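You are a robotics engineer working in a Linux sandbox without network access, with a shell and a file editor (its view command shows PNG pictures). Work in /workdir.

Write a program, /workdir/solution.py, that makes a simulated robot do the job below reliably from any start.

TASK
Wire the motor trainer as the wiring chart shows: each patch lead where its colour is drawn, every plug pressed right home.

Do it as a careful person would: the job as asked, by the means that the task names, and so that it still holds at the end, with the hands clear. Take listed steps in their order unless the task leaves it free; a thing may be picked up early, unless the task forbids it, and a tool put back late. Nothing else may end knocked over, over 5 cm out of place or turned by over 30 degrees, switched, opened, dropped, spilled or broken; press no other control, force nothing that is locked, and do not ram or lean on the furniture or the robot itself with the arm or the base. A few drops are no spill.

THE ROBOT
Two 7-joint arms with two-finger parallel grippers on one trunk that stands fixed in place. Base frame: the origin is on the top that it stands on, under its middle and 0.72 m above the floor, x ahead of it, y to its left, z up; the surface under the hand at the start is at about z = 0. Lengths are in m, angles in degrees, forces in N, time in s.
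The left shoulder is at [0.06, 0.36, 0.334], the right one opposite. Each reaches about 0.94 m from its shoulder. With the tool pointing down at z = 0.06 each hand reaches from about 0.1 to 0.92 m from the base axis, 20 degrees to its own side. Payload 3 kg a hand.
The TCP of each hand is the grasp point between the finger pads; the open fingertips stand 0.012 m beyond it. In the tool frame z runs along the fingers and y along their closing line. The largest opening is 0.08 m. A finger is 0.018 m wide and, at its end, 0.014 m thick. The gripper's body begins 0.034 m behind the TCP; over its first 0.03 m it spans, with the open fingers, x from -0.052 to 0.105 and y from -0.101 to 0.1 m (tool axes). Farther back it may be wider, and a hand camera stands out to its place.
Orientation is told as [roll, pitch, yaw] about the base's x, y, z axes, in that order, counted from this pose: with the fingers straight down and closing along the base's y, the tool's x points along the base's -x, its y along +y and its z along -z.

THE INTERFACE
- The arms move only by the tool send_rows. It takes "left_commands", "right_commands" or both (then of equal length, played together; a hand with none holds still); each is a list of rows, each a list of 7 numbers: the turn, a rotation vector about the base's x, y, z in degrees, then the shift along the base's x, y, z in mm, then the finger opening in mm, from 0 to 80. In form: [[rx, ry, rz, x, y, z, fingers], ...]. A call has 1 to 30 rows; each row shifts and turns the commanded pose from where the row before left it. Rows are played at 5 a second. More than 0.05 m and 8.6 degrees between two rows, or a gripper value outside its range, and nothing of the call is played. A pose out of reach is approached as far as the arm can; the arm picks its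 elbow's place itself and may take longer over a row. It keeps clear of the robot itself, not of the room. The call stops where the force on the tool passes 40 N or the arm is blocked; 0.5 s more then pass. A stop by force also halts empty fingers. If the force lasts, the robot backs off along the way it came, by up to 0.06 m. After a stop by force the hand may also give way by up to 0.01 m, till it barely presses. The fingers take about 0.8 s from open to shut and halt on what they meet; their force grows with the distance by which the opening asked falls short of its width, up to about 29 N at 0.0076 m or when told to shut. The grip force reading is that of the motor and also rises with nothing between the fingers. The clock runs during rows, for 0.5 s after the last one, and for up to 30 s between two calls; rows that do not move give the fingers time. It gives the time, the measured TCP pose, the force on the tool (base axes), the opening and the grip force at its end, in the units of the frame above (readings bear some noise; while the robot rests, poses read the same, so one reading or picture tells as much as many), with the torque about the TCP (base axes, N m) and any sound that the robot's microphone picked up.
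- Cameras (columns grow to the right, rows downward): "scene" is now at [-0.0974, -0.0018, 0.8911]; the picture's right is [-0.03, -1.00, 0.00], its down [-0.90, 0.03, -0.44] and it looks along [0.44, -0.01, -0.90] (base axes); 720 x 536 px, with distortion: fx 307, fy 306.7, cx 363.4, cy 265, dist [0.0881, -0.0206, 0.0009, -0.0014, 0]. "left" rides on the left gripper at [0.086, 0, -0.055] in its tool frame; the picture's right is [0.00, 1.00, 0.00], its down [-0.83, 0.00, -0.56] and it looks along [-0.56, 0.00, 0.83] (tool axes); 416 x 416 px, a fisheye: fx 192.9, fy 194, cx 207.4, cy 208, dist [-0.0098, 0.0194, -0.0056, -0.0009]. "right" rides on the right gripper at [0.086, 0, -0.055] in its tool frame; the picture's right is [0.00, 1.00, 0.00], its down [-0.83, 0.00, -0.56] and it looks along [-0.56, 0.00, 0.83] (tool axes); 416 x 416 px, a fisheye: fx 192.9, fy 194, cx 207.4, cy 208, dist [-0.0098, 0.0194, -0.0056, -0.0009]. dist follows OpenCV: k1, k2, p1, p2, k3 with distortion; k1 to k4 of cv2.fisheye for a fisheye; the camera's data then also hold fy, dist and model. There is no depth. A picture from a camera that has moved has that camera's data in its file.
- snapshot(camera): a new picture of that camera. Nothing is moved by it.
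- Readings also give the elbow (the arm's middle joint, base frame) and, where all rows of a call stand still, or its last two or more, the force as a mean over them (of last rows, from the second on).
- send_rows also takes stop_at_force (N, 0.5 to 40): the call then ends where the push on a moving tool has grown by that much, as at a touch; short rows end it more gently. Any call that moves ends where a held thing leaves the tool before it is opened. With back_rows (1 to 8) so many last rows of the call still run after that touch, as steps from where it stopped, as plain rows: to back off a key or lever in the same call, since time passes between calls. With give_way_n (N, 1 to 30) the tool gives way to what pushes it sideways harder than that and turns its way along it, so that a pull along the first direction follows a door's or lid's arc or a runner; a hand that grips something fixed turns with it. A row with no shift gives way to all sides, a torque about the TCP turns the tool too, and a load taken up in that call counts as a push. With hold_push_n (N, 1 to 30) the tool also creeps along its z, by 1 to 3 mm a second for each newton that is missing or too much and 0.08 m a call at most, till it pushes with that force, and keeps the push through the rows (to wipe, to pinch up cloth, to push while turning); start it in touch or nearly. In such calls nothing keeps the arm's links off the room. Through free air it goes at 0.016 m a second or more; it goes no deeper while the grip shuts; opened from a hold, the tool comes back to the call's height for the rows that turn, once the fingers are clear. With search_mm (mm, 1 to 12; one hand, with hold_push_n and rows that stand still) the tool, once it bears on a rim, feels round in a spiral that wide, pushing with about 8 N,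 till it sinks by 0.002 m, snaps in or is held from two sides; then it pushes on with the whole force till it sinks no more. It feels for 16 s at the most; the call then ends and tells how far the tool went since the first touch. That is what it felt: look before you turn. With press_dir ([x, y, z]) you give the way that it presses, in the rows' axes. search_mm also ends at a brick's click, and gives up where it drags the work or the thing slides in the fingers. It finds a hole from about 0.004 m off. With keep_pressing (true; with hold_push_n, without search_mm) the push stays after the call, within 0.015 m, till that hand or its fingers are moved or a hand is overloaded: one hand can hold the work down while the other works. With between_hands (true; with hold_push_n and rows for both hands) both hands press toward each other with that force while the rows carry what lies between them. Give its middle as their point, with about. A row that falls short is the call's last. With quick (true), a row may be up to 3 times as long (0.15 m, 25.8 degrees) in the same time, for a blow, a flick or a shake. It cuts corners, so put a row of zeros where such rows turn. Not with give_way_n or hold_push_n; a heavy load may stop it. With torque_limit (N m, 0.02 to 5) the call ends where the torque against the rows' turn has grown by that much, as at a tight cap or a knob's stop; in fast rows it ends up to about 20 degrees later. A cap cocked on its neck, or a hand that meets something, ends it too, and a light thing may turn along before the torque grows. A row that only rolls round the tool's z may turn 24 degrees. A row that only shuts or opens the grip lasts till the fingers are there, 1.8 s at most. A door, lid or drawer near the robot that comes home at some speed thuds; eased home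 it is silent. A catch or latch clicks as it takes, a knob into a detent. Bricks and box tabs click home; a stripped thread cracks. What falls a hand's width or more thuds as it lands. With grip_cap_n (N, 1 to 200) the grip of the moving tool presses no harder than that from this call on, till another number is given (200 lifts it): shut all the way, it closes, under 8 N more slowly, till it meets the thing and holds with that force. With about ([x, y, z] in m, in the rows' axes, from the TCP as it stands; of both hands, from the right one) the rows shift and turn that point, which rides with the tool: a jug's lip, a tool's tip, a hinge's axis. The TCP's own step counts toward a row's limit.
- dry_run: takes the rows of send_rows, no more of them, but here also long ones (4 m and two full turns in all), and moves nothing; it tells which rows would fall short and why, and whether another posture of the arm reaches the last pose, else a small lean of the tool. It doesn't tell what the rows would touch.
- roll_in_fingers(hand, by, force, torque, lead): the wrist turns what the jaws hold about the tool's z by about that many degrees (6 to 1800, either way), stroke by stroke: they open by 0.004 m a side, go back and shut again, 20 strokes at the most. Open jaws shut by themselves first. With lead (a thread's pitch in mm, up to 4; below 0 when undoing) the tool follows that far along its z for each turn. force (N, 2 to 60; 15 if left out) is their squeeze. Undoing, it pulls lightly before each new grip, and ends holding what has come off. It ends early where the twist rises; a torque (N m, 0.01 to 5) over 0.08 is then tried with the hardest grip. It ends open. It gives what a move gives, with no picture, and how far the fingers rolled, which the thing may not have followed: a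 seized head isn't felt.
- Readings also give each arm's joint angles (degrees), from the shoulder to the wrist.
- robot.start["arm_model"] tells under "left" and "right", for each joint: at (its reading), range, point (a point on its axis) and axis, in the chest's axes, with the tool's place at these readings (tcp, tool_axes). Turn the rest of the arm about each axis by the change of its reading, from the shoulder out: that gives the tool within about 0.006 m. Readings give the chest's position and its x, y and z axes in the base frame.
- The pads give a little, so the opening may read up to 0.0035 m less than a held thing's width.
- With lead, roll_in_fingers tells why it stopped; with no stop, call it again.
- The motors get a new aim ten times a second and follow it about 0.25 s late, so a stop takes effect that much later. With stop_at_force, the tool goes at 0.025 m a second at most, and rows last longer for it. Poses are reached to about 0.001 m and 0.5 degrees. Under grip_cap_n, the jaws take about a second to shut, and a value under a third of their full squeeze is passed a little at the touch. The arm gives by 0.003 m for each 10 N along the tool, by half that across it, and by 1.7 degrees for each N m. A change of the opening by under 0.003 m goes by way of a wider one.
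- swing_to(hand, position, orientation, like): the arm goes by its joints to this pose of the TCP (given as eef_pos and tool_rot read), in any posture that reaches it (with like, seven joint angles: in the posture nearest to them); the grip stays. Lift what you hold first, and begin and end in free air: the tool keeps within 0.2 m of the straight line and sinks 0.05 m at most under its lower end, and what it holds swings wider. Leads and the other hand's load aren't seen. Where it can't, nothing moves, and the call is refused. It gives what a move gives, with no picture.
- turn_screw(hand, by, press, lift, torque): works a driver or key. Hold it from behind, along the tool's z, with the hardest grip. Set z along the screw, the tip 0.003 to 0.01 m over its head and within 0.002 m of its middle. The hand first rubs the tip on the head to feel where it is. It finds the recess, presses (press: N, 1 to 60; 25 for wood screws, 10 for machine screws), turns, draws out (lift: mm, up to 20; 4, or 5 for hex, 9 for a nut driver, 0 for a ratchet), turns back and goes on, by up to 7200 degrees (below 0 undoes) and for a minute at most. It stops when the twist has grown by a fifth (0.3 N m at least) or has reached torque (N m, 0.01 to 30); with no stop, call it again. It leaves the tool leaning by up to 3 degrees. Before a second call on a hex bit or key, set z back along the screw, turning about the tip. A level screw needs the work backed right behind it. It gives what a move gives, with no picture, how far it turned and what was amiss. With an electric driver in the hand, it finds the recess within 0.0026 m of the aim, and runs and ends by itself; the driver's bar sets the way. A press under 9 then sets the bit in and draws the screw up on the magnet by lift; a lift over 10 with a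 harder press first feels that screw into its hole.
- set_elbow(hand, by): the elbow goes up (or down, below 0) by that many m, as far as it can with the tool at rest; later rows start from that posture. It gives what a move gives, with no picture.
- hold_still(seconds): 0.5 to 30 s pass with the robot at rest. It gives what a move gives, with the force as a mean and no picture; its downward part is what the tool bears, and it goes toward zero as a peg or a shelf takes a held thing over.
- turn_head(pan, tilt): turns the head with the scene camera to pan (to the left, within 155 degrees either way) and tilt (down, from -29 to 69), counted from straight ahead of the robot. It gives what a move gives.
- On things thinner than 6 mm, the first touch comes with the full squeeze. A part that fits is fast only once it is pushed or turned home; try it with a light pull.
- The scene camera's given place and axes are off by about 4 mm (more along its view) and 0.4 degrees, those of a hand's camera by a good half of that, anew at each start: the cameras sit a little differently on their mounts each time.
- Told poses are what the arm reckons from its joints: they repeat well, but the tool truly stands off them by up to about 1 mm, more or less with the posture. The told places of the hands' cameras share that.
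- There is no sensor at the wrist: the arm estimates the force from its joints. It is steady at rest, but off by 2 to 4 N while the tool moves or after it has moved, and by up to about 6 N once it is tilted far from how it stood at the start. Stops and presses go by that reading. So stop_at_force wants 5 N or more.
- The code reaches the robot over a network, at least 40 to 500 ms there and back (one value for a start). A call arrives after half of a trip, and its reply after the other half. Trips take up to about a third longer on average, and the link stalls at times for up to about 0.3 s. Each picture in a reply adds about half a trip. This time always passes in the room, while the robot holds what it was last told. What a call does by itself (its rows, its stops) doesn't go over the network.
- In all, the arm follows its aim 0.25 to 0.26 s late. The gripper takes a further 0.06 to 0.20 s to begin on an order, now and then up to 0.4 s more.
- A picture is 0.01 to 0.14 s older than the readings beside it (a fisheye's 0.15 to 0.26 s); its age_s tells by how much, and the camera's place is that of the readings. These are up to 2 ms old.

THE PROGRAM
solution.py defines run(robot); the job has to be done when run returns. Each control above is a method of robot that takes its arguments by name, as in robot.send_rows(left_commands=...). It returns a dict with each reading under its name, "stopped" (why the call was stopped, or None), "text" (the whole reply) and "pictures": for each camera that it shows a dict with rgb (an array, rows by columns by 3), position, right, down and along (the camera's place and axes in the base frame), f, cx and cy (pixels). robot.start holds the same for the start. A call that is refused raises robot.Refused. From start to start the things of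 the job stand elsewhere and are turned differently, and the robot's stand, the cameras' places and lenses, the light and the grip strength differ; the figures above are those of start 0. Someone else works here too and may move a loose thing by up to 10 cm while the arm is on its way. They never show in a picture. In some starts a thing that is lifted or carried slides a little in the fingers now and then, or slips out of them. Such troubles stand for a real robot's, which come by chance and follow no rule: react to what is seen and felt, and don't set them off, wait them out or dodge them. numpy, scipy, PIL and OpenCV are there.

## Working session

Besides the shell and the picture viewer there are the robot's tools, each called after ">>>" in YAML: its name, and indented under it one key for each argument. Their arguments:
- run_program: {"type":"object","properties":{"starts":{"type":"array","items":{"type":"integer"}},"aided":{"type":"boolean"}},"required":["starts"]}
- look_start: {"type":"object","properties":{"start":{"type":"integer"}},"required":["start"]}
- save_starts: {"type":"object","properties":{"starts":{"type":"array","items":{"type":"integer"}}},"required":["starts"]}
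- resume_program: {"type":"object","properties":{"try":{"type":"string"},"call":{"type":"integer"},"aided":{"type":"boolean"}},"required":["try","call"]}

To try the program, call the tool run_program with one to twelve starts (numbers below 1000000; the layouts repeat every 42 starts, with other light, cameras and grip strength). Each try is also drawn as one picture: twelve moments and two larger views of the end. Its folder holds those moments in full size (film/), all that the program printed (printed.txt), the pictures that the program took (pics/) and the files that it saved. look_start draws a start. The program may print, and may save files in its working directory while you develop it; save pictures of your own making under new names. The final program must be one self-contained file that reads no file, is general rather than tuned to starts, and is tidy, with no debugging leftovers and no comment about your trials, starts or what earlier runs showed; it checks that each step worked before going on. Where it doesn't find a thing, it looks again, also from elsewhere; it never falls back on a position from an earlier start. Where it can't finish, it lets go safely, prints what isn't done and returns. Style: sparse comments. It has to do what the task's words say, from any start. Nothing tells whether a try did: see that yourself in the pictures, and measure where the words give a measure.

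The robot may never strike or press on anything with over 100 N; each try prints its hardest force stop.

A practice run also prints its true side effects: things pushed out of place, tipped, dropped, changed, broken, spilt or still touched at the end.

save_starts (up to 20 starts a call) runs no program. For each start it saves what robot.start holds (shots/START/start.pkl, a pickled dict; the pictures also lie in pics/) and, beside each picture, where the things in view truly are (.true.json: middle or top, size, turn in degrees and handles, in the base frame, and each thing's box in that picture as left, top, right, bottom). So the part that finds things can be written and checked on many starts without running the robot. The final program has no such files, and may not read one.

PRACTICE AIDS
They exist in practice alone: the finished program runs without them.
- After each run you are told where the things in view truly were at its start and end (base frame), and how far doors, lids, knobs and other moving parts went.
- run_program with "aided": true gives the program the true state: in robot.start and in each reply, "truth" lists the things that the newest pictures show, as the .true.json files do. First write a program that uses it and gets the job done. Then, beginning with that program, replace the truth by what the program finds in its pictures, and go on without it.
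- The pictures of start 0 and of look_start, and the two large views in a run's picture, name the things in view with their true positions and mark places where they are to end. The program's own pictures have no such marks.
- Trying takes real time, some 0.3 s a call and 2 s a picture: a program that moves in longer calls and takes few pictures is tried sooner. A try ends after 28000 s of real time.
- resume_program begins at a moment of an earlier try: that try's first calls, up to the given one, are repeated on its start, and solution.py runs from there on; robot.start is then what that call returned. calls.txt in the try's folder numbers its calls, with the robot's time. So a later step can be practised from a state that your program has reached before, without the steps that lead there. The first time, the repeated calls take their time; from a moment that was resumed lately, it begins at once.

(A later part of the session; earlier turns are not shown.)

```bash
cd /workdir && sed -n 1,420p src/d_task.py
```

```text
PARKED = np.radians([25, -20, -90, 103, -18, 82, 0])
HOLD = 0.021
CELL = 0.0015
Grasp = namedtuple("Grasp", "cost hand q p R gap down plug")


def holding(held, face, pin, side):
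    """The tool pose that puts a held plug at (face, pin), with the fingers closing along `side`."""
    R = frame(pin, side) @ frame(held.pin, Y).T
    return face - R @ held.face, R


def moved(plug, p, R):
    return Plug(p + R @ plug.face, R @ plug.pin, plug.score)


def relative(plug, p, R):
    return Plug((plug.face - p) @ R, plug.pin @ R, plug.score)


def finger_corners(gap):
    return np.array([(x, s * y, 0.012) for x in (-0.009, 0.009) for s in (-1, 1) for y in (gap / 2, gap / 2 + 0.014)])


UPRIGHT = Plug(HOLD * Z, Z)


class Job(Mover):
    def __init__(self, robot):
        super().__init__(robot)
        self.cameras = {name: Camera() for name in ("scene", *HANDS)}
        self.wiring = {}
        self.trainer_for = {}
        self.loose = {colour: [] for colour in COLOURS}
        self.ground = None
        self.strewn = {}
        self.views = []
        self.held = {}
        self.width = {}
        self.missed = []
        self.tries = Counter()
        self.misses = Counter()
        self.relaid = Counter()
        self.doubtful = set()

    # Looking

    def view_of(self, picture, name):
        arms = [self.arms[h].spheres(self.joints(h)[None], self.gap(h)) for h in HANDS]
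        robot = np.concatenate([centres[0] for centres, _ in arms]), np.concatenate([radii for _, radii in arms])
        return View(picture, self.cameras[name], robot).survey(self.room)

    def look(self, name):
        reply = self.robot.snapshot(camera=name)
        self.listen(reply)
        return self.view_of(reply["pictures"][name], name)

    def parked(self, hand):
        return norm(self.pose(hand)[0] - self.arms[hand].fk(PARKED[None])[0][0]) < 0.02

    def park(self, hand):
        if not self.parked(hand):
            self.swing(hand, PARKED, floor=0.2)

    def look_from(self, hand, q):
        self.park(OTHER[hand])
        self.swing(hand, q, floor=0.17)
        self.settle(hand)
        return self.look(hand)

    def viewpoint(self, target, away=0.24, along=-Z, earlier=()):
        """A hand and a posture from which its camera sees the target well, and not as it was seen before."""
        poses, costs = [], []
        for _ in range(300):
            sight = unit(along + np.r_[self.rng.normal(size=2) * 0.35, 0])
            R = frame(sight, heading(self.rng.uniform(0, 360))) @ turn(Y, self.rng.uniform(0, 28))
            eye = target - away * sight
            while self.room.trainer_distance(eye - R @ EYE) < (0.09 if self.room.filled else 0.04):
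                eye -= 0.01 * sight
            if self.room.distance(target + np.linspace(0.2, 1, 10)[:, None] * (eye - target)).min() > 0.003:
                repeat = max([0] + [1 - norm(unit(target - view.position) - sight) / 0.5 for view in earlier])
                poses.append((eye - R @ EYE, R))
                costs.append(8 * (1 - sight @ unit(along)) + 2 * (1 + R[2, 2]) + 0.4 * R[0, 0] + 3 * repeat
                             + 20 * (norm(eye - target) - away))
        order = np.argsort(costs)
        for batch in (order[:10], order[10:40], order[40:120]):
            best = (np.inf, None, None)
            for hand in HANDS if len(batch) else ():
                Q, cost = self.postures(hand, [poses[i] for i in batch], other=PARKED)
                cost += np.array(costs)[batch] + 0.5 * self.parked(hand)
                if cost.min() < best[0]:
                    best = (cost.min(), hand, Q[cost.argmin()])
            if best[1]:
                return best[1:]
        raise Trouble("no place to look from")

    def study(self):
        """Finds the trainer and the chart, reads the chart and measures the cameras on the sockets."""
        room = self.room
        view = self.view_of(self.robot.start["pictures"]["scene"], "scene")
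        for head in (None, None, (0, 60), (10, 52), (-10, 66)):
            room.trainer = find_trainer(view)
            if room.trainer is not None:
                learn_white(view, room)
            room.chart = find_chart(view)
            if self.parked("left") and room.trainer is not None and room.chart is not None:
                self.wiring = read_chart(view.survey(room), room.chart)
                if self.wiring:
                    break
            for hand in HANDS:
                if room.chart is None:
                    self.shift(hand, Z * max(0.36 - self.pose(hand)[0][2], 0))
                self.park(hand)
            if head:
                self.now = self.robot.turn_head(pan=head[0], tilt=head[1])
            view = self.look("scene")
        else:
            raise Trouble("the trainer or its chart could not be made out")
        for hand in HANDS:
            self.measure_camera(hand)
        room.trainer = np.mean(list(self.trainer_for.values()), 0)
        x, y, _ = room.trainer
        self.ground = flat_grid(np.arange(0.04, x + 0.26, CELL), y + np.arange(-0.46, 0.4, CELL), 0.003)
        self.ground[room.trainer_distance(self.ground) < 0, 2] += SOCKET_TOP
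        self.strewn = {colour: np.zeros(self.ground.shape[:2], bool) for colour in COLOURS}
        for side in (1, -1):
            self.views = self.views[-1:]
            self.survey(room.on_trainer((-0.06, 0.23 * side), 0), away=0.27)
            for colour in COLOURS:
                if len(self.loose[colour]) < 2:
                    self.loose[colour] += self.search(colour, self.loose[colour])

    def measure_camera(self, hand):
        side = 1 if hand == "left" else -1
        views = []
        for yaw, pitch, height in ((0, 20, 0.17), (-60 * side, 20, 0.15), (0, 0, 0.15), (80 * side, 20, 0.15),
                                   (30, 10, 0.2), (-30, 10, 0.2), (0, 25, 0.14)):
            poses = []
            for change in (0, 15, -15, 30, -30):
                R = turn(Z, self.room.trainer[2] + yaw + change) @ turn(Y, pitch) @ DOWN
                for back in (0.01 + 0.002 * (20 - pitch), -0.02):
                    poses.append((self.room.on_trainer((0, 0), height) - back * unit(R[:, 0] * [1, 1, 0]), R))
            Q, cost = self.postures(hand, poses, other=PARKED)
            cost += 0.15 * np.arange(len(poses))
            if np.isfinite(cost.min()):
                views.append(self.look_from(hand, Q[cost.argmin()]))
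            if len(views) >= 4:
                seen = find_trainer(views[0])
                pose = calibrate(views, self.room.trainer if seen is None else seen)
                if pose is not None:
                    self.room.trainer = self.trainer_for[hand] = pose
                    learn_white(views[0], self.room)
                    self.views = [views[0].survey(self.room)]
                    return
        raise Trouble(f"the {hand} camera does not show the sockets")

    def survey(self, target, **options):
        view = self.look_from(*self.viewpoint(target, earlier=self.views, **options))
        self.views = self.views[-2:] + [view]
        self.note_cords(view)

    def note_cords(self, view):
        """Marks where each colour lies. Black cannot be told from the trainer's print and dark sides."""
        near = norm(self.ground - view.position) < 0.36
        near[near] = view.sees(self.ground[near], 0.004)
        for colour in COLOURS:
            marks = np.zeros(near.shape, np.uint8)
            marks[near] = view.read(view.likeness(colour), self.ground[near]) > (0.1 if colour == "black" else -0.3)
            if colour == "black":
                marks[self.room.trainer_distance(self.ground) < 0.012] = 0
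            _, parts, stats, _ = cv2.connectedComponentsWithStats(marks)
            lead = stats[:, cv2.CC_STAT_AREA] > (70 if colour == "black" else 8)
            lead[parts[cv2.distanceTransform(marks, cv2.DIST_L2, 3) > 7]] = False
            self.strewn[colour][near] = (lead[parts] & (marks > 0))[near]

    def inspect(self):
        """Looks at the sockets from three sides and notes which hold their plugs. Returns those not known before."""
        views, known = [], set(self.room.filled)
        for along in ((0.25, -0.75, -1), (0.7, 0, -1), (0.25, 0.75, -1)):
            with suppress(Trouble):
                place = self.viewpoint(self.room.on_trainer((0, 0)), 0.24, np.array(along), views)
                views.append(self.look_from(*place))
        for colour, names in self.wiring.items():
            for name in names:
                socket = self.room.socket(name)
                shares = [over_socket(v, socket, colour) for v in views if unit(v.position - socket)[2] < 0.93]
                bare, coloured = np.mean(shares or [(0, 0)], 0)
                note(name, colour, round(bare, 2), len(shares), round(coloured, 2))
                if bare > 0.35:
                    self.room.filled.pop(name, None)
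                elif bare < 0.1 and coloured > 0.2:
                    self.room.filled[name] = colour
        self.views, self.jolted = views, False
        return set(self.room.filled) - known

    def seated(self, colour):
        return [name for name in self.wiring[colour] if name in self.room.filled]

    def cord_length(self, colour):
        return max(CORD, 2.25 * norm(np.subtract(*(SOCKETS[name] for name in self.wiring[colour]))))

    def hanging(self, colour):
        """The height at which a lead is carried with its other plug hanging clear of everything."""
        return self.cord_length(colour) + 0.17

    def search(self, colour, known=()):
        seated = [Plug(self.room.socket(name), -Z) for name in self.seated(colour)]
        known = [*known, *seated]

        def within(P):
            away = self.room.trainer_distance(P)
            ok = (np.abs(self.room.in_trainer_frame(P)[:, 1] + 0.01) < 0.43) & (away < np.where(P[:, 2] < 0.03, 0.45, 0.09))
            for plug in known:
                ok &= norm(P - plug.middle) < self.cord_length(colour) + 0.06
            return ok

        return find_plugs(self.views, colour, self.room, within, 2 - len(known), known)

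    def locate(self, colour):
        """Looks for a lead's loose plugs, first where they were last seen and then all round."""
        seated = self.seated(colour)
        places = [self.room.on_trainer(xy, z) for xy, z in (
            ((-0.03, 0.22), 0), ((-0.03, -0.22), 0), ((0, 0), 0.04), ((-0.17, 0), 0), ((0.08, 0.2), 0),
            ((0.08, -0.2), 0), ((-0.12, 0.35), 0), ((-0.1, -0.33), 0))]
        marks = self.ground[self.strewn[colour]]
        if self.loose[colour]:
            last = np.mean([plug.middle for plug in self.loose[colour]], 0) * [1, 1, 0]
        else:
            last = np.median(marks, 0) if len(marks) else places[0]
        if seated:
            socket = self.room.socket(seated[0]) * [1, 1, 0]
            last = socket + unit(last - socket) * min(norm(last - socket), 0.85 * self.cord_length(colour))
        found = []
        for target in [last, last] + sorted(places, key=lambda place: norm(place - last)):
            if found:
                target = found[0].middle
            try:
                self.survey(target)
            except Trouble:
                continue
            before, found = found, self.search(colour)
            if any(norm(a.middle - b.middle) < 0.015 for a, b in product(found, before)):
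                break
        self.loose[colour] = found
        return found

    def lies_on(self, upper, lower):
        """Looks closely at where two leads meet, if they do. The lower one shows in more pieces."""
        near = cv2.dilate(self.strewn[lower].astype(np.uint8), np.ones((7, 7), np.uint8)) > 0
        contact = self.ground[near & self.strewn[upper]]
        if len(contact) > 2:
            with suppress(Trouble):
                middle = contact[norm(contact - contact.mean(0)).argmin()]
                view = self.look_from(*self.viewpoint(middle, away=0.14))
                note("CROSS", upper, pieces_by(view, upper, lower), lower, pieces_by(view, lower, upper))
                return pieces_by(view, lower, upper) > pieces_by(view, upper, lower)
        return False

    # Picking up

    def grasp_poses(self, colour, plug, towing):
        """Ways to take a plug from the side that leave room for the fingers, with their costs."""
        u = plug.pin
        if not towing and u[2] < -0.4 and min(plug.at(PIN)[2], self.room.trainer_distance(plug.at(PIN))) < 0.012:
            return []
        downward = frame(u, -Z if abs(u[2]) < 0.97 else X)[:, 0]
        rolls = [0] if plug.at(0.01)[2] < 0.009 else [0, 15, -15, 35, -35, 60, -60, 90, -90]
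        if towing:
            styles = list(product((1, -1), (0, -12, -24, -36, 12, 24, 36, 48)))
        else:
            styles = [(1, lean) for lean in (0, -10, -20, -32, 6, 12, 20)] + [(-1, lean) for lean in (-8, -18, -32)]
        rows = []
        for roll, (way, lean), bite in product(rolls, styles, (0.007, 0.0054, 0.0044, 0.0036, 0.003)):
            down = turn(u, roll) @ downward
            c, s = np.cos(np.radians(lean)), np.sin(np.radians(lean))
            R = frame(c * down + s * u, way * u)
            lowest = plug.face + (bite - 0.012 * c - 0.009 * abs(s)) * down
            spots = [(0.003 + 0.009 * c - 0.012 * s + (bite + RADIUS) * max(s / c, 0), (0.022, 0.015, 0.01))]
            spots += [(along - 0.009 * s, (0.024, 0.017)) for along in (-0.006, -0.02) if towing]
            cost = abs(lean) / 25 + abs(roll) / 60 + (0.007 - bite) * 100 + (0 if towing or way > 0 else 0.5)
            rows += [(cost + (gaps[0] - gap) * 50 + 0.4 * (towing and along > 0), lowest + along * u, R, gap, down)
                     for along, gaps in spots for gap in gaps]
        others = [other.at(np.arange(0.012, -0.03, -0.004)) for plugs in self.loose.values() for other in plugs
                  if 0.006 < norm(other.middle - plug.middle) < 0.1]
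        others = np.concatenate(others + [np.full((1, 3), 9.0)])
        cords = self.ground[np.any([self.strewn[c] & (c != colour and not self.seated(c)) for c in COLOURS], 0)]
        cords = cords[norm(cords - plug.face) < 0.06]
        shapes = {gap: (hand_spheres(gap)[FINGERS], finger_corners(gap)) for gap in {row[3] for row in rows}}
        cost, p, R, gap = (np.array([row[i] for row in rows]) for i in range(4))
        balls, corners = (np.array([shapes[g][i] for g in gap]) for i in range(2))
        P, tips = (p[:, None] + a[..., :3] @ np.swapaxes(R, 1, 2) for a in (balls, corners))
        floor = np.minimum(tips[..., 2], self.room.trainer_distance(tips)).min(1)
        free = (self.room.distance(P) - balls[..., 3]).min(1)
        beside = (norm(P[:, :, None] - others).min(2) - balls[..., 3] - RADIUS).min(1)
        local = np.abs((cords - p[:, None]) @ R)
        caught = ((local[..., 0] < 0.01) & (local[..., 1] < gap[:, None] / 2 + 0.014) & (local[..., 2] < 0.014)).sum(1)
        cost += np.maximum(0.003 - beside, 0) * 200 + 2 * ramp(caught, 2, 12)
        for point in self.missed:
            cost += 2.5 * (norm(p - point) < 0.009)
        cost[(floor < 0.0007) | (free < 0.0012) | (beside < -0.001)] = np.inf
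        best = {}
        for i in np.argsort(cost)[:np.isfinite(cost).sum()]:
            best.setdefault(R[i].tobytes(), (cost[i], *rows[i][1:]))
        return list(best.values())

    def plan_grasp(self, colour, plug, hands, towing=False):
        options = self.grasp_poses(colour, plug, towing)[:24]
        best = None
        for hand in hands if options else ():
            Q, costs = self.postures(hand, [o[1:3] for o in options], gap=0.022, other=PARKED)
            costs += [o[0] for o in options]
            for i in np.argsort(costs)[:np.isfinite(costs).sum()]:
                _, p, R, gap, down = options[i]
                q = self.follow(hand, Q[i], p - 0.06 * down, R)
                if q is not None and self.clearance(hand, q[None], gap, PARKED)[0] > 0.003:
                    if best is None or costs[i] < best.cost:
                        best = Grasp(costs[i], hand, q, p, R, gap, down, plug)
                    break
        return best

    def aim_at(self, colour, grasp, towing):
        """Takes a last look from just above the plug and corrects the grasp."""
        hand = grasp.hand
        for _ in range(3):
            self.go_above(grasp)
            self.settle(hand)
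            view = self.look(hand)
            clues = [(v, v.likeness(colour)) for v in self.views[-2:] + [view]]
            plug = fit_plug(clues, grasp.plug, self.room)
            total, most = plug_evidence(clues[-1:], plug.face[None], plug.pin[None])
            if total[0] < (0.3 if colour == "black" else 0.45) * max(most[0], 0.5):
                self.views = [view]
                self.loose[colour] = self.search(colour)
                if not self.loose[colour]:
                    raise Trouble(f"the {colour} plug is not where it was")
                plug = min(self.loose[colour], key=lambda p: norm(p.face - grasp.plug.face))
            self.loose[colour] = [p for p in self.loose[colour] if norm(p.middle - plug.middle) > 0.01] + [plug]
            before, grasp = grasp, self.plan_grasp(colour, plug, [hand], towing)
            if grasp is None:
                self.missed.append(before.p)
                raise Trouble(f"no room to take the {colour} plug")
            if norm(grasp.p - before.p) < 0.015 and np.abs(grasp.q - before.q)[3:].max() < 0.5:
                return grasp
        self.go_above(grasp)
        return grasp

    def go_above(self, grasp):
        self.park(OTHER[grasp.hand])
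        if abs(self.opening[grasp.hand] - grasp.gap) > 0.001:
            self.grip(grasp.hand, grasp.gap)
        self.swing(grasp.hand, grasp.q, floor=0.17)

    def pick(self, colour, grasp, height, by_cord=False):
        hand, plug = grasp.hand, grasp.plug
        self.views = []
        self.missed.append(grasp.p)
        self.line(hand, grasp.p - 0.022 * grasp.down, grasp.R, grasp.gap)
        if self.line(hand, grasp.p, stop_at_force=7):
            if norm(self.pose(hand)[0] - grasp.p) > 0.0037:
                raise Trouble(f"the fingers met something beside the {colour} plug")
            self.shift(hand, -0.0004 * grasp.down)
        width = self.width[hand] = self.grip(hand, 0)
        held = relative(plug, *self.pose(hand))
        by_pin = held.face @ held.pin < -0.005
        least, most = (0.001, 0.0052) if by_cord or by_pin else (0.008, 0.0135)
        if not least < width < most:
            raise Trouble(f"the {colour} plug was missed")
        self.missed.pop()
        self.loose[colour] = [other for other in self.loose[colour] if other is not plug]
        self.held[hand] = Plug(held.face * [1, 0, 1], unit(held.pin * [1, 0, 1]))
        self.shift(hand, -0.04 * grasp.down)
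        self.rise(hand, height)
        self.check_hold(hand)

    def drag_by_cord(self, colour):
        """Draws a lead whose plugs cannot be taken to a better place, by the cord next to one of them."""
        marks = self.ground[self.strewn[colour]]
        target = np.median(marks, 0) if len(marks) > 60 else self.room.on_trainer((0, 0))
        if self.loose[colour]:
            target = self.rng.choice([plug.at(-0.08) for plug in self.loose[colour]])
        self.views = []
        for _ in range(3):
            self.survey(target, away=0.22)
        found = self.search(colour)
        if len(found) > len(self.loose[colour]):
            self.loose[colour] = found
            return
        grasps = [self.plan_grasp(colour, piece, HANDS) for piece in find_cord(self.views, colour, self.room, self.rng)]
        if not any(grasps):
            raise Trouble(f"the {colour} lead cannot be taken anywhere")
        ends = np.array([plug.face for plug in self.loose[colour]] or [target])
        grasp = min(filter(None, grasps), key=lambda grasp: grasp.cost + 20 * norm(ends - grasp.p).min())
        self.go_above(grasp)
        self.pick(colour, grasp, 0.14, by_cord=True)
        held, end = self.held[grasp.hand], (ends[norm(ends - grasp.p).argmin()] - grasp.p) @ grasp.R
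        way = np.sign(end @ held.pin) * held.pin
        self.held[grasp.hand] = Plug(held.at(0.012) + min(norm(end), 0.08) * way, way)
        self.loose[colour] = []
        self.put_down(colour, grasp.hand)
        self.shed(grasp.hand)

    def check_hold(self, hand):
        if self.gap(hand) < 0.001:
            del self.held[hand]
            raise Trouble("a plug slipped out of the fingers")
        if abs(self.gap(hand) - self.width[hand]) > 0.002:
            raise Trouble("a plug slid in the fingers")

    # Laying down

    def tether(self, colour):
        """The point that the far end of the cord is tied to, and how far from it a hand may go."""
        if self.seated(colour):
            return dict(anchor=self.room.socket(self.seated(colour)[0]) + 0.045 * Z,
                        reach=self.cord_length(colour) - 0.04)
        return {}

    def good_places(self, colour, places, ahead=0.03):
```

```bash
cd /workdir && sed -n 420,939p src/d_task.py
```

```text
    def good_places(self, colour, places, ahead=0.03):
        """Of pairs of a cost and a lying plug, yields the plugs that are clear of things and easy to take."""
        cords = np.any([self.strewn[c] for c in COLOURS if c != colour], 0)
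        free = cv2.distanceTransform((~cords).astype(np.uint8), cv2.DIST_L2, 3) * CELL
        ranked = []
        for cost, plug in places:
            P = plug.at(np.arange(ahead, -0.05, -0.01))
            if self.room.on_bench(P) and self.room.distance(P).min() > 0.03:
                i, j = np.round((P - self.ground[0, 0])[:, :2] / CELL).astype(int).T
                ranked.append((cost + 3 * ramp(free[i, j], 0.035, 0.005).mean(), plug))
        ranked = sorted(ranked, key=lambda pair: pair[0])
        for first in range(0, 100, 20):
            grasps = [(cost, self.plan_grasp(colour, plug, HANDS)) for cost, plug in ranked[first:first + 20]]
            rated = [(cost + grasp.cost, grasp.plug) for cost, grasp in grasps if grasp]
            yield from (plug for _, plug in sorted(rated, key=lambda pair: pair[0]))

    def resting_places(self, colour, hand, hangs):
        """Places to lay the held plug, with their costs. A lead that hangs free may be laid out any way round."""
        here, tether = moved(self.held[hand], *self.pose(hand)), self.tether(colour)
        root = self.loose[colour][0].at(-BODY) if self.loose[colour] else here.at(-0.15)
        root = here.face if hangs else tether.get("anchor", root)
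        for _ in range(2000 if hangs else 500):
            way, bend = heading(self.rng.uniform(0, 360)), self.rng.uniform(-1, 1)
            away = self.rng.uniform(0.1, self.cord_length(colour) - (0.06 if tether else -0.12))
            plug = Plug(root * [1, 1, 0] + away * way + RADIUS * Z, turn(Z, bend * (180 if hangs else 60)) @ way)
            track = np.linspace(plug.at(-0.22) if hangs else here.face * [1, 1, 0], plug.face, 8)
            cost = 4 * norm(plug.face - here.face) + 0.3 * norm(plug.pin - here.pin) + (0 if hangs else bend ** 2)
            cost += ramp(norm((plug.face - self.arms[hand].points[1])[:2]), 0.38, 0.28)
            sideways = np.abs(self.room.in_trainer_frame(track)[:, 1])
            cost += ramp(sideways[-1], 0.28, 0.38) + (not tether and self.room.trainer_distance(track).min() < 0)
            if not hangs or (sideways[0] < 0.27 and self.room.on_bench(track) and self.room.distance(track).min() > 0.03):
                yield cost, plug

    def put_down(self, colour, hand):
        """Lays the held plug where it is easy to take by its pin. The cord trails behind, on the hand's lower side."""
        held, tether = self.held[hand], self.tether(colour)
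        height = max(self.pose(hand)[0][2] * (not tether), 0.12)
        hangs = height > self.cord_length(colour) + 0.04
        for place in self.good_places(colour, self.resting_places(colour, hand, hangs)):
            side = np.cross(Z, place.pin)
            poses = [holding(held, place.face, turn(side, dip) @ place.pin, sign * side)
                     for dip in sorted(range(-90, 91, 15), key=abs) for sign in (-1, 1)]
            p, R = next((pose for pose in poses if pose[1][2, 2] < -0.8), min(poses, key=lambda pose: pose[1][2, 2]))
            ends = np.r_[finger_corners(0.02), held.at(np.array([PIN, 0, -BODY]))] @ R.T + p
            p = p + Z * (0.002 - (ends[:, 2] - np.r_[[0] * 8, 0.002, RADIUS, RADIUS]).min())
            (q,), (cost,) = self.postures(hand, [(p, R)], gap=0.02, other=PARKED)
            descent = [(p + (0.015 + up * (height - p[2] - 0.015)) * Z - 0.2 * hangs * back * place.pin, R)
                       for up, back in ((1, 1), (0.65, 1), (0.4, 0.6), (0.2, 0.2), (0, 0))]
            q = self.lead_in(hand, descent, q, gap=0.02) if np.isfinite(cost) else None
            if q is not None and self.travel(hand, q, floor=height - 0.05, **tether):
                self.through(hand, descent[1:], step=0.02)
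                self.line(hand, p, stop_at_force=7)
                self.loose[colour].append(place)
                self.let_go(hand, 0.14)
                return
        raise Trouble(f"no place to lay the {colour} plug")

    def trail(self, colour, hand, socket):
        """Lets the hanging plug down beside the trainer and draws it straight on the way to the socket."""
        target, length = self.room.socket(socket) * [1, 1, 0], self.cord_length(colour)
        places = []
        for yaw, away in product(range(0, 360, 10), (0.19, 0.21, 0.23)):
            plug = Plug(target + away * heading(yaw) + RADIUS * Z, heading(yaw))
            way = target + SOCKET_TOP * Z + np.arange(0.01, 0.15, 0.02)[:, None] * plug.pin
            crowded = sum(ramp(norm(self.room.socket(name) - way).min(), 0.04, 0.015)
                          for name in NAMES if name != socket)
            near = ramp(self.room.trainer_distance(plug.at(-BODY - CONE)), 0.1, 0.04)
            if self.room.distance(plug.at(0.09)) > 0.03:
                variety = self.rng.uniform(0, 0.6) * min(self.relaid[colour], 3)
                places.append((10 * (away - 0.19) + 1.5 * near + crowded + variety, plug))
        for place in self.good_places(colour, places, ahead=0.07):
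            away = norm((place.face - target)[:2])
            low = np.sqrt(max((length - 0.04) ** 2 - away ** 2, 0.125 ** 2))
            steps = ((away + 0.065, self.hanging(colour)), (away + 0.065, length + 0.05), (away + 0.04, length - 0.06),
                     (away - 0.08, low), (0, low), (0, 0.136))
            points = [target + d * place.pin + z * Z for d, z in steps]
            outward = np.cross(points[0] - self.arms[hand].points[1], Z)
            for lean, (R, q) in product((0, 30), self.plan_insertion(hand, socket, place.pin)):
                poses = [(p, turn(outward, lean * share) @ R) for p, share in zip(points, (1, 0.8, 0.5, 0, 0, 0))]
                q = self.lead_in(hand, poses, q)
                if q is not None and self.travel(hand, q, floor=self.hanging(colour) - 0.06):
                    self.check_hold(hand)
                    self.through(hand, poses[1:], step=0.018)
                    self.loose[colour] = [place]
                    return R
        return self.go_over(hand, socket, floor=0.12)

    # Handing over

    def taking_way(self, plug, R, roll):
        """Poses that lead to the body of a plug held by the tool R: to look, to close in, to grip.

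        The hand comes slantwise, with its camera uppermost, so that the cord runs out
        between the fingers at the back and is not folded against the plug.
        """
        poses, slant = [], 0.027 * ramp(plug.pin @ R[:, 2], 0.36, 0.14)
        for angle, back, over in ((90 * np.sign(roll), 0.065, 0.015), (roll, 0.06, slant), (roll, 0, 0)):
            tool = frame(plug.pin, turn(plug.pin, angle) @ R[:, 2])
            poses.append((plug.at(-HOLD - back) + over * tool[:, 0], tool))
        return poses

    def taking_roll(self, giver):
        """The turn about the plug that leaves room between the hands."""
        own, other, rooms = hand_spheres(0.004), hand_spheres(0.026), {}
        for roll in (135, 150):
            p, R = self.taking_way(self.held[giver], np.eye(3), roll)[-1]
            apart = norm((p + other[:, :3] @ R.T)[:, None] - own[:, :3]) - other[:, 3:] - own[:, 3]
            rooms[roll] = min(apart[~FINGERS].min(), apart[:, ~FINGERS].min(), 0.012)
        return max(rooms, key=rooms.get)

    def plan_meeting(self, colour, giver):
        """Postures in which the giver shows the plug's rear end to the other hand."""
        taker, rng, tether = OTHER[giver], self.rng, self.tether(colour)
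        length, held, roll = self.cord_length(colour), self.held[giver], self.taking_roll(giver)
        dip = 44 + 0.5 * np.degrees(np.arcsin(held.pin[2]))
        floor = 0.12 if tether else self.hanging(colour) - 0.08
        for _ in range(6):
            options = []
            while len(options) < 200:
                if tether:
                    face = tether["anchor"] + rng.uniform((-0.08, -0.14, 0.06), (0.16, 0.14, 0.15))
                else:
                    face = self.room.on_trainer((0, 0), floor + 0.06) + rng.uniform((0, -0.08, 0), (0.09, 0.08, 0.04))
                way = turn(Z, (90 if giver == "left" else -90) + rng.uniform(-45, 45))
                way = way @ turn(Y, dip + rng.uniform(-13, 13)) @ turn(X, rng.uniform(-30, 30))
                plug = Plug(face, way[:, 0])
                if tether and norm(plug.at(-0.07) - tether["anchor"]) > length - 0.09:
                    continue
                give = min((holding(held, face, plug.pin, s * way[:, 1]) for s in (1, -1)), key=lambda pose: pose[1][2, 2])
                sign = rng.choice((1, -1))
                takes = self.taking_way(plug, give[1], sign * roll)[::-1]
                fall = unit(tether["anchor"] - plug.at(-0.06)) - Z if tether else -Z
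                cost = 5 * (1 + frame(plug.pin, fall)[:, 0] @ takes[0][1][:, 0])
                for hand, (p, R) in ((giver, give), (taker, takes[0])):
                    wrist = p - 0.3 * R[:, 2]
                    cost += 15 * max(0.38 - norm(wrist - self.arms[hand].points[1]), 0) + 1 + R[2, 2]
                    cost += 20 * max(0.12 - self.room.distance(np.array([wrist, p - 0.07 * R[:, 2]])).min(), 0)
                options.append((cost, give, takes, sign))
            options = sorted(options, key=lambda option: option[0])[:45]
            Q, cost = self.postures(giver, [o[1] for o in options], other=PARKED)
            Q2, cost2 = self.postures(taker, [o[2][0] for o in options], gap=0.026, other=False)
            cost += cost2 + [0.5 * o[0] for o in options]
            for i in np.argsort(cost)[:np.isfinite(cost).sum()]:
                _, (p, R), takes, sign = options[i]
                path, back = self.trace(taker, Q2[i], takes[1:]), self.follow(giver, Q[i], p - 0.06 * R[:, 2], R)
                if path is not None and back is not None and self.clearance(taker, path, 0.026, Q[i], True).min() > 0.008:
                    if self.route(giver, Q[i], floor, **tether) and self.route(taker, path[-1], 0.17, gap=0.026, other=Q[i]):
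                        return Q[i], floor, path[-1], sign * roll
        raise Trouble("no place for the hands to meet")

    def see_in_hand(self, view, colour, hand):
        """Where the plug sits in a hand that holds its pin. The pads keep it in the tool's middle plane."""
        held, (p, R) = self.held[hand], self.pose(hand)
        view.dark[:] = 0
        clues, across = [(view, view.likeness(colour))], np.cross(held.pin, Y)

        def unpack(x):
            U = np.cos(x[:, 2:]) * held.pin + np.sin(x[:, 2:]) * across
            return p + (held.at(0.01) + (x[:, :1] - 0.01) * U + x[:, 1:2] * np.cross(U, Y)) @ R.T, U @ R.T

        for spread in np.array([(0.003, 0.003, 0.25), (0.004, 0.005, 1.2)]):
            def score(x, blur):
                return plug_evidence(clues, *unpack(x), blur)[0] - 0.01 * ((x / spread) ** 2).sum(1)

            x, _ = climb(lambda x: score(x, 0.002), np.zeros(3), spread, 6, 300)
            x, _ = climb(lambda x: score(x, 0), x, (0.001, 0.001, 0.08), 7, 80)
            F, U = unpack(x[None])
            total, most = plug_evidence(clues, F, U)
            note("in hand", x, total[0] / max(most[0], 0.3))
            if total[0] > 0.35 * max(most[0], 0.3):
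                self.held[hand] = relative(Plug(F[0], U[0]), p, R)
                if abs(x[2]) > 0.45:
                    raise Trouble(f"the {colour} plug has turned in the fingers")
                return Plug(F[0], U[0])
        raise Trouble(f"the {colour} plug is not to be seen in the hand")

    def hand_over(self, colour, giver):
        taker = OTHER[giver]
        q, floor, ready, roll = self.plan_meeting(colour, giver)
        self.swing(giver, q, floor=floor, **self.tether(colour))
        self.check_hold(giver)
        self.grip(taker, 0.026)
        self.swing(taker, ready, floor=0.17)
        self.settle(taker)
        self.check_hold(giver)
        plug = self.see_in_hand(self.look(taker), colour, giver)
        note("roll", roll)
        _, (near, R), (p, _) = self.taking_way(plug, self.pose(giver)[1], roll)
        self.line(taker, near, R)
        self.line(taker, (near + p) / 2)
        if self.line(taker, p, stop_at_force=8):
            raise Trouble("the hands met something")
        self.width[taker] = self.grip(taker, 0)
        if not 0.009 < self.width[taker] < 0.0128:
            raise Trouble(f"the {colour} plug was not taken over")
        self.held[taker] = UPRIGHT
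        del self.held[giver]
        self.grip(giver, 0.022)
        self.ease(giver, -0.06 * self.aim[giver][1][:, 2])
        if not self.travel(giver, PARKED, floor=0.2):
            self.withdraw(giver)
        self.check_hold(taker)

    # Plugging in

    def plan_insertion(self, hand, socket, cord=np.zeros(3)):
        """Turns of the tool that suit a socket, best first, each with the posture high over it."""
        poses = [holding(UPRIGHT, self.room.socket(socket), -Z, heading(yaw)) for yaw in range(0, 360, 15)]
        for near in (self.joints(hand), PARKED):
            Q, cost = self.postures(hand, poses, near, gap=0.02, other=PARKED, skip=socket)
            cost += [1.5 * R[:, 0] @ cord for _, R in poses]
            plans = [(poses[i][1], self.follow(hand, Q[i], poses[i][0] + 0.08 * Z, poses[i][1]))
                     for i in np.argsort(cost)[:min(np.isfinite(cost).sum(), 6)]]
            plans = [plan for plan in plans if plan[1] is not None]
            if plans:
                break
        return plans

    def room_to_feel(self, socket, points, R):
        """Whether the fingers keep clear of other plugs with the TCP at these points."""
        fingers = hand_spheres(0.011)[FINGERS]
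        return (self.room.distance(points[:, None] + fingers[:, :3] @ R.T, socket) - fingers[:, 3]).min(1) > 0.002

    def feel_home(self, hand, socket, R):
        """Where the TCP stands when the held plug is right home. The pin feels that height on the bare face."""
        home = self.home(hand, socket, R)
        self.line(hand, home + (PIN + 0.012) * Z, R, rest=1)
        view = self.look(hand)
        _, saturation, value = view.shade()
        ring = np.array([heading(angle) for angle in range(0, 360, 20)])
        spots = self.room.socket(socket) + 0.014 * ring[:, None] + 0.005 * ring
        bare = view.read(value - 2 * saturation, spots).min(1)
        bare += 3 * self.room_to_feel(socket, home + PIN * Z + 0.014 * ring, R)
        heights = []
        for _ in range(2):
            way = ring[bare.argmax()]
            bare -= ring @ way > 0.5
            self.line(hand, home + 0.014 * way + (PIN + 0.012) * Z)
            if not self.shift(hand, -0.022 * Z, step=0.0015, stop_at_force=6):
                raise Trouble("the held plug does not reach the trainer")
            heights.append(self.pose(hand)[0][2] - PIN_FELT)
            self.shift(hand, 0.008 * Z)
        note("felt", np.array(heights) - home[2])
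        if abs(min(heights) - home[2]) > 0.0055:
            raise Trouble("the plug has shifted in the fingers")
        return np.r_[home[:2], min(heights)]

    def press(self, hand, home):
        """Presses down until the plug bears, feeling for the hole if need be. Tells whether it went right home."""
        self.line(hand, home + (PIN + 0.005) * Z)
        self.line(hand, home - 0.011 * Z, step=0.002, stop_at_force=15)
        heard = self.now["text"]
        note("short", self.pose(hand)[0] - home, "snap" in heard)
        if self.pose(hand)[0][2] > home[2] + 0.01:
            self.send(hand, [[0] * 7] * 3, hold_push_n=14, search_mm=5, press_dir=[0, 0, -1])
            self.aim[hand] = self.pose(hand)
            heard += self.now["text"]
            note("short", self.pose(hand)[0] - home, "snap" in heard)
        if "snap" not in heard and 0.0006 < self.pose(hand)[0][2] - home[2] < 0.01:
            self.line(hand, np.r_[self.pose(hand)[0][:2], home[2] - 0.011], step=0.002, stop_at_force=15)
            heard += self.now["text"]
            note("short", self.pose(hand)[0] - home, "snap" in heard)
        if "snap" in heard and abs(self.pose(hand)[0][2] - home[2]) < 0.00075:
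            return True
        deep = SOCKET_TOP + HOLD - home[2]
        if deep > 0.001 and 0 < self.pose(hand)[0][2] - home[2] < 0.007:
            self.grip_higher(hand, deep + 0.002)
        self.pull(hand, np.r_[self.pose(hand)[0][:2], max(home[2], SOCKET_TOP + HOLD + 0.002) + PIN + 0.003])
        return False

    def grip_higher(self, hand, by):
        """Takes a plug that stands in its socket nearer to its rear end, so that the fingertips clear the cords."""
        self.aim[hand] = self.pose(hand)
        self.grip(hand, 0.016)
        self.shift(hand, by * Z)
        self.grip(hand, 0)
        self.check_hold(hand)

    def pull(self, hand, p):
        """Draws the held plug out of its socket; the pop that this makes is no cause for alarm."""
        jolted = self.jolted
        self.line(hand, p, step=0.006)
        self.jolted = jolted

    def sweep(self, hand, socket, home, radius):
        """Draws the held plug's pin round a socket to push cords off it."""
        over, R = home + PIN * Z, self.aim[hand][1]
        points = [over]
        for angle in range(0, 600, 20):
            ray = over + np.linspace(0, radius * min(angle / 200, 1), 12)[:, None] * heading(angle)
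            points.append(ray[max(np.cumprod(self.room_to_feel(socket, ray, R)).sum() - 1, 0)])
        self.through(hand, [(p, R) for p in (*points, over + 0.003 * Z)], step=0.008)

    def home(self, hand, socket, R):
        """Where the TCP stands when the plug that it holds is right home."""
        face = place_layout(self.trainer_for[hand])[NAMES.index(socket)]
        return np.r_[face[:2], SOCKET_TOP] - R @ UPRIGHT.face

    def go_over(self, hand, socket, cord=np.zeros(3), **limits):
        for R, q in self.plan_insertion(hand, socket, cord):
            if self.travel(hand, q, **limits):
                return R
        raise Trouble(f"no room over socket {socket}")

    def draw_in(self, colour, hand, socket):
        """Comes to the socket from beyond the lead's other plug, so that the slack trails behind the hand."""
        limits = dict(floor=0.12, **self.tether(colour))
        over = self.room.socket(socket) * [1, 1, 0] + 0.136 * Z
        span = (limits["anchor"] - over) * [1, 1, 0]
        for (R, q), beyond in product(self.plan_insertion(hand, socket, unit(span))[:3], (0.08, 0.05)):
            q = self.lead_in(hand, [(over + t * (span + beyond * unit(span)), R) for t in (1, 0.5, 0)], q)
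            if q is not None and self.travel(hand, q, **limits):
                self.line(hand, over, R, step=0.015)
                return R
        return self.go_over(hand, socket, unit(span), **limits)

    def insert(self, colour, hand, socket):
        """Plugs in the held plug. Where a cord keeps it from going home, that is swept aside."""
        limits = dict(floor=0.12, **self.tether(colour))
        R = (self.draw_in if self.seated(colour) else self.trail)(colour, hand, socket)
        for _ in range(3):
            for radius in (0, 0.018, 0.03):
                self.check_hold(hand)
                home = self.feel_home(hand, socket, R)
                if radius:
                    self.sweep(hand, socket, home, radius)
                    note(self.look(hand) and "")
                if self.press(hand, home):
                    self.room.filled[socket] = colour
                    self.doubtful.discard(socket)
                    self.tries[colour] = 0
                    return self.let_go(hand, self.loop_height(colour), aside=0.03 * R[:, 0])
            self.rise(hand, 0.15)
            R = self.go_over(hand, socket, R[:, 0], **limits)
        raise Trouble(f"the {colour} plug did not go into socket {socket}")

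    def take_seated(self, socket):
        """Grips the plug in a socket and returns the hand that holds it. Each miss brings another way to come at it."""
        hands = [hand for hand in HANDS[::1 if SOCKETS[socket][1] > 0 else -1] if self.plan_insertion(hand, socket)]
        if not hands:
            raise Trouble(f"no room over socket {socket}")
        misses = self.misses[socket]
        self.misses[socket] += 1
        hand = hands[misses // 2 % len(hands)]
        cord = sum(self.room.socket(name) - self.room.socket(socket) for name in self.wiring[self.room.filled[socket]])
        self.park(OTHER[hand])
        self.grip(hand, 0.026 if misses else 0.02)
        home = self.home(hand, socket, self.go_over(hand, socket, turn(Z, 65 * misses) @ unit(cord), floor=0.17))
        self.line(hand, home + 0.04 * Z)
        self.line(hand, home + 0.002 * Z, stop_at_force=11)
        if self.pose(hand)[0][2] > home[2] + 0.009:
            raise Trouble(f"the fingers met something over socket {socket}")
        self.width[hand] = self.grip(hand, 0)
        if self.width[hand] < 0.006:
            del self.room.filled[socket]
        if not 0.009 < self.width[hand] < 0.0135:
            raise Trouble(f"the plug in socket {socket} was missed")
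        self.misses[socket] = misses
        return hand

    def press_again(self, socket):
        hand = self.take_seated(socket)
        height = self.pose(hand)[0][2]
        self.shift(hand, -0.024 * Z, step=0.003, stop_at_force=15)
        if self.pose(hand)[0][2] > height - 0.006:
            self.doubtful.remove(socket)
        self.let_go(hand, self.loop_height(self.room.filled[socket]), aside=0.03 * self.aim[hand][1][:, 0])

    def plug_anew(self, socket):
        """Pulls a plug out and puts it in again, so that the lead's loose plug comes to lie elsewhere."""
        hand = self.take_seated(socket)
        self.pull(hand, self.pose(hand)[0] + 0.03 * Z)
        colour = self.room.filled.pop(socket)
        self.held[hand], self.loose[colour] = UPRIGHT, []
        self.relaid[colour] += 1
        self.rise(hand, self.hanging(colour))
        self.insert(colour, hand, socket)

    def loop_height(self, colour):
        """The height over which the fingers cannot catch in a plugged lead."""
        return 0.13 + self.cord_length(colour) / 2

    def let_go(self, hand, height, aside=np.zeros(3)):
        self.held.pop(hand, None)
        self.aim[hand] = self.pose(hand)
        self.grip(hand, 0.02)
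        self.ease(hand, 0.025 * Z)
        if aside.any() and self.way_is_free(hand, 0.035 * Z + aside):
            self.ease(hand, 0.035 * Z + aside)
        self.rise(hand, height, gently=True)
        self.settle(hand)
        self.views = [self.look(hand)]

    # The whole job

    def seat_plug(self, colour):
        plugs, seated = self.loose[colour], self.seated(colour)
        note(colour, [(p.face, p.pin, round(p.score, 2)) for p in plugs])
        free = [name for name in self.wiring[colour] if name not in self.room.filled]
        options = []
        for plug in plugs:
            socket = min(free, key=lambda name: norm(self.room.socket(name) - plug.face) - 3 * abs(SOCKETS[name][1]))
            grasp = self.plan_grasp(colour, plug, [hand for hand in HANDS if self.plan_insertion(OTHER[hand], socket)])
            options += [(grasp.cost, grasp, socket)] if grasp else []
        if min([np.inf] + [option[0] for option in options]) > 3:
            grasps = [self.plan_grasp(colour, plug, HANDS, towing=True) for plug in plugs]
            options += [(grasp.cost + 2, grasp, None) for grasp in grasps if grasp]
        cost, grasp, socket = min(options, key=lambda option: option[0], default=(np.inf, None, None))
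        note("cost", cost, socket)
        self.tries[colour] += 1
        if grasp is None or self.tries[colour] % 4 == 0 or (seated and cost > 7):
            return self.plug_anew(seated[0]) if seated else self.drag_by_cord(colour)
        grasp = self.aim_at(colour, grasp, towing=socket is None)
        self.pick(colour, grasp, 0.11 if seated or socket is None else self.hanging(colour))
        if socket is None:
            return self.put_down(colour, grasp.hand)
        self.hand_over(colour, grasp.hand)
        self.insert(colour, OTHER[grasp.hand], socket)

    def withdraw(self, hand):
        """Opens a hand, backs it away and parks it, as far as that can be done."""
        self.held.pop(hand, None)
        if self.parked(hand):
            return
        self.aim[hand] = p, R = self.pose(hand)
        if self.opening[hand] == 0:
            self.grip(hand, self.gap(hand) + 0.008)
        for way in (-R[:, 2], Z - R[:, 2], Z):
            q = self.follow(hand, self.joints(hand), p + 0.05 * unit(way), R)
            if q is not None and np.diff(self.clearance(hand, np.array([self.joints(hand), q])))[0] > -0.002:
                with suppress(Trouble):
                    self.ease(hand, 0.05 * unit(way))
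                    break
        for height in (0.3, 0.35, 0.4):
            with suppress(Trouble):
                self.rise(hand, height, gently=True)
                self.grip(hand, 0.079)
                return self.park(hand)
        with suppress(Trouble):
            self.shift(hand, Z * max(0.42 - self.pose(hand)[0][2], 0), stop_at_force=35)
            self.hop(hand, PARKED, anyhow=True)

    def recover(self, colour):
        """Frees the hands after a step has failed."""
        for hand in sorted(HANDS, key=lambda h: h in self.held):
            if hand in self.held and self.gap(hand) > 0.001:
                self.aim[hand] = self.pose(hand)
                with suppress(Trouble):
                    self.put_down(colour, hand)
                    self.shed(hand)
            self.withdraw(hand)
        self.views = []

    def urgency(self, colour):
        """Lower for the lead that should be seen to sooner."""
        if self.seated(colour):
            return 0.3 * self.tries[colour] - 1
        places = [plug.face for plug in self.loose[colour]]
        away = self.room.trainer_distance(np.array(places)).mean() if places else 0.5
        return away + 2 * self.cord_length(colour) + 0.15 * self.tries[colour]

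    def choose(self, todo):
        """Locates the most urgent lead or, where others lie across it, the uppermost of them."""
        colour, passed = min(todo, key=self.urgency), []
        while colour:
            passed.append(colour)
            self.locate(colour)
            others = [c for c in todo if c not in passed and self.tries[c] < 6]
            colour = next((c for c in others if self.lies_on(c, colour)), None)
        return passed[-1]

    def attempt(self, colour, step, *arguments):
        try:
            step(*arguments)
        except Trouble as trouble:
            print(trouble)
            self.recover(colour)

    def work(self):
        self.study()
        note(self.wiring, self.room.trainer, self.room.chart, {c: len(p) for c, p in self.loose.items()})
        pressed, checked = Counter(), False
        for _ in range(120):
            if self.jolted:
                self.doubtful |= self.inspect() | set(self.room.filled)
            todo = [colour for colour in COLOURS if len(self.seated(colour)) < 2 and self.tries[colour] < 10]
            unsure = [name for name in self.room.filled if name in self.doubtful and pressed[name] < 5]
            if todo:
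                colour, checked = self.choose(todo), False
                self.attempt(colour, self.seat_plug, colour)
            elif unsure:
                name, checked = min(unsure, key=pressed.__getitem__), False
                pressed[name] += 1
                self.attempt(self.room.filled[name], self.press_again, name)
            elif checked:
                break
            else:
                self.doubtful |= self.inspect()
                checked = True

    def finish(self):
        for hand in HANDS:
            self.withdraw(hand)
        note(self.look("scene") and "")
        if not self.wiring:
            print("Not done: no lead is plugged in.")
        for colour, names in (self.wiring or {}).items():
            if len(self.seated(colour)) < 2:
                print(f"Not done: the {colour} lead does not join {names[0]} and {names[1]}.")
        for name in self.doubtful & set(self.room.filled):
            print(f"Not done: the plug in socket {name} may not be right home.")


def run(robot):
    job = Job(robot)
    try:
        job.work()
    except Trouble as trouble:
        print(trouble)
    job.finish()
```

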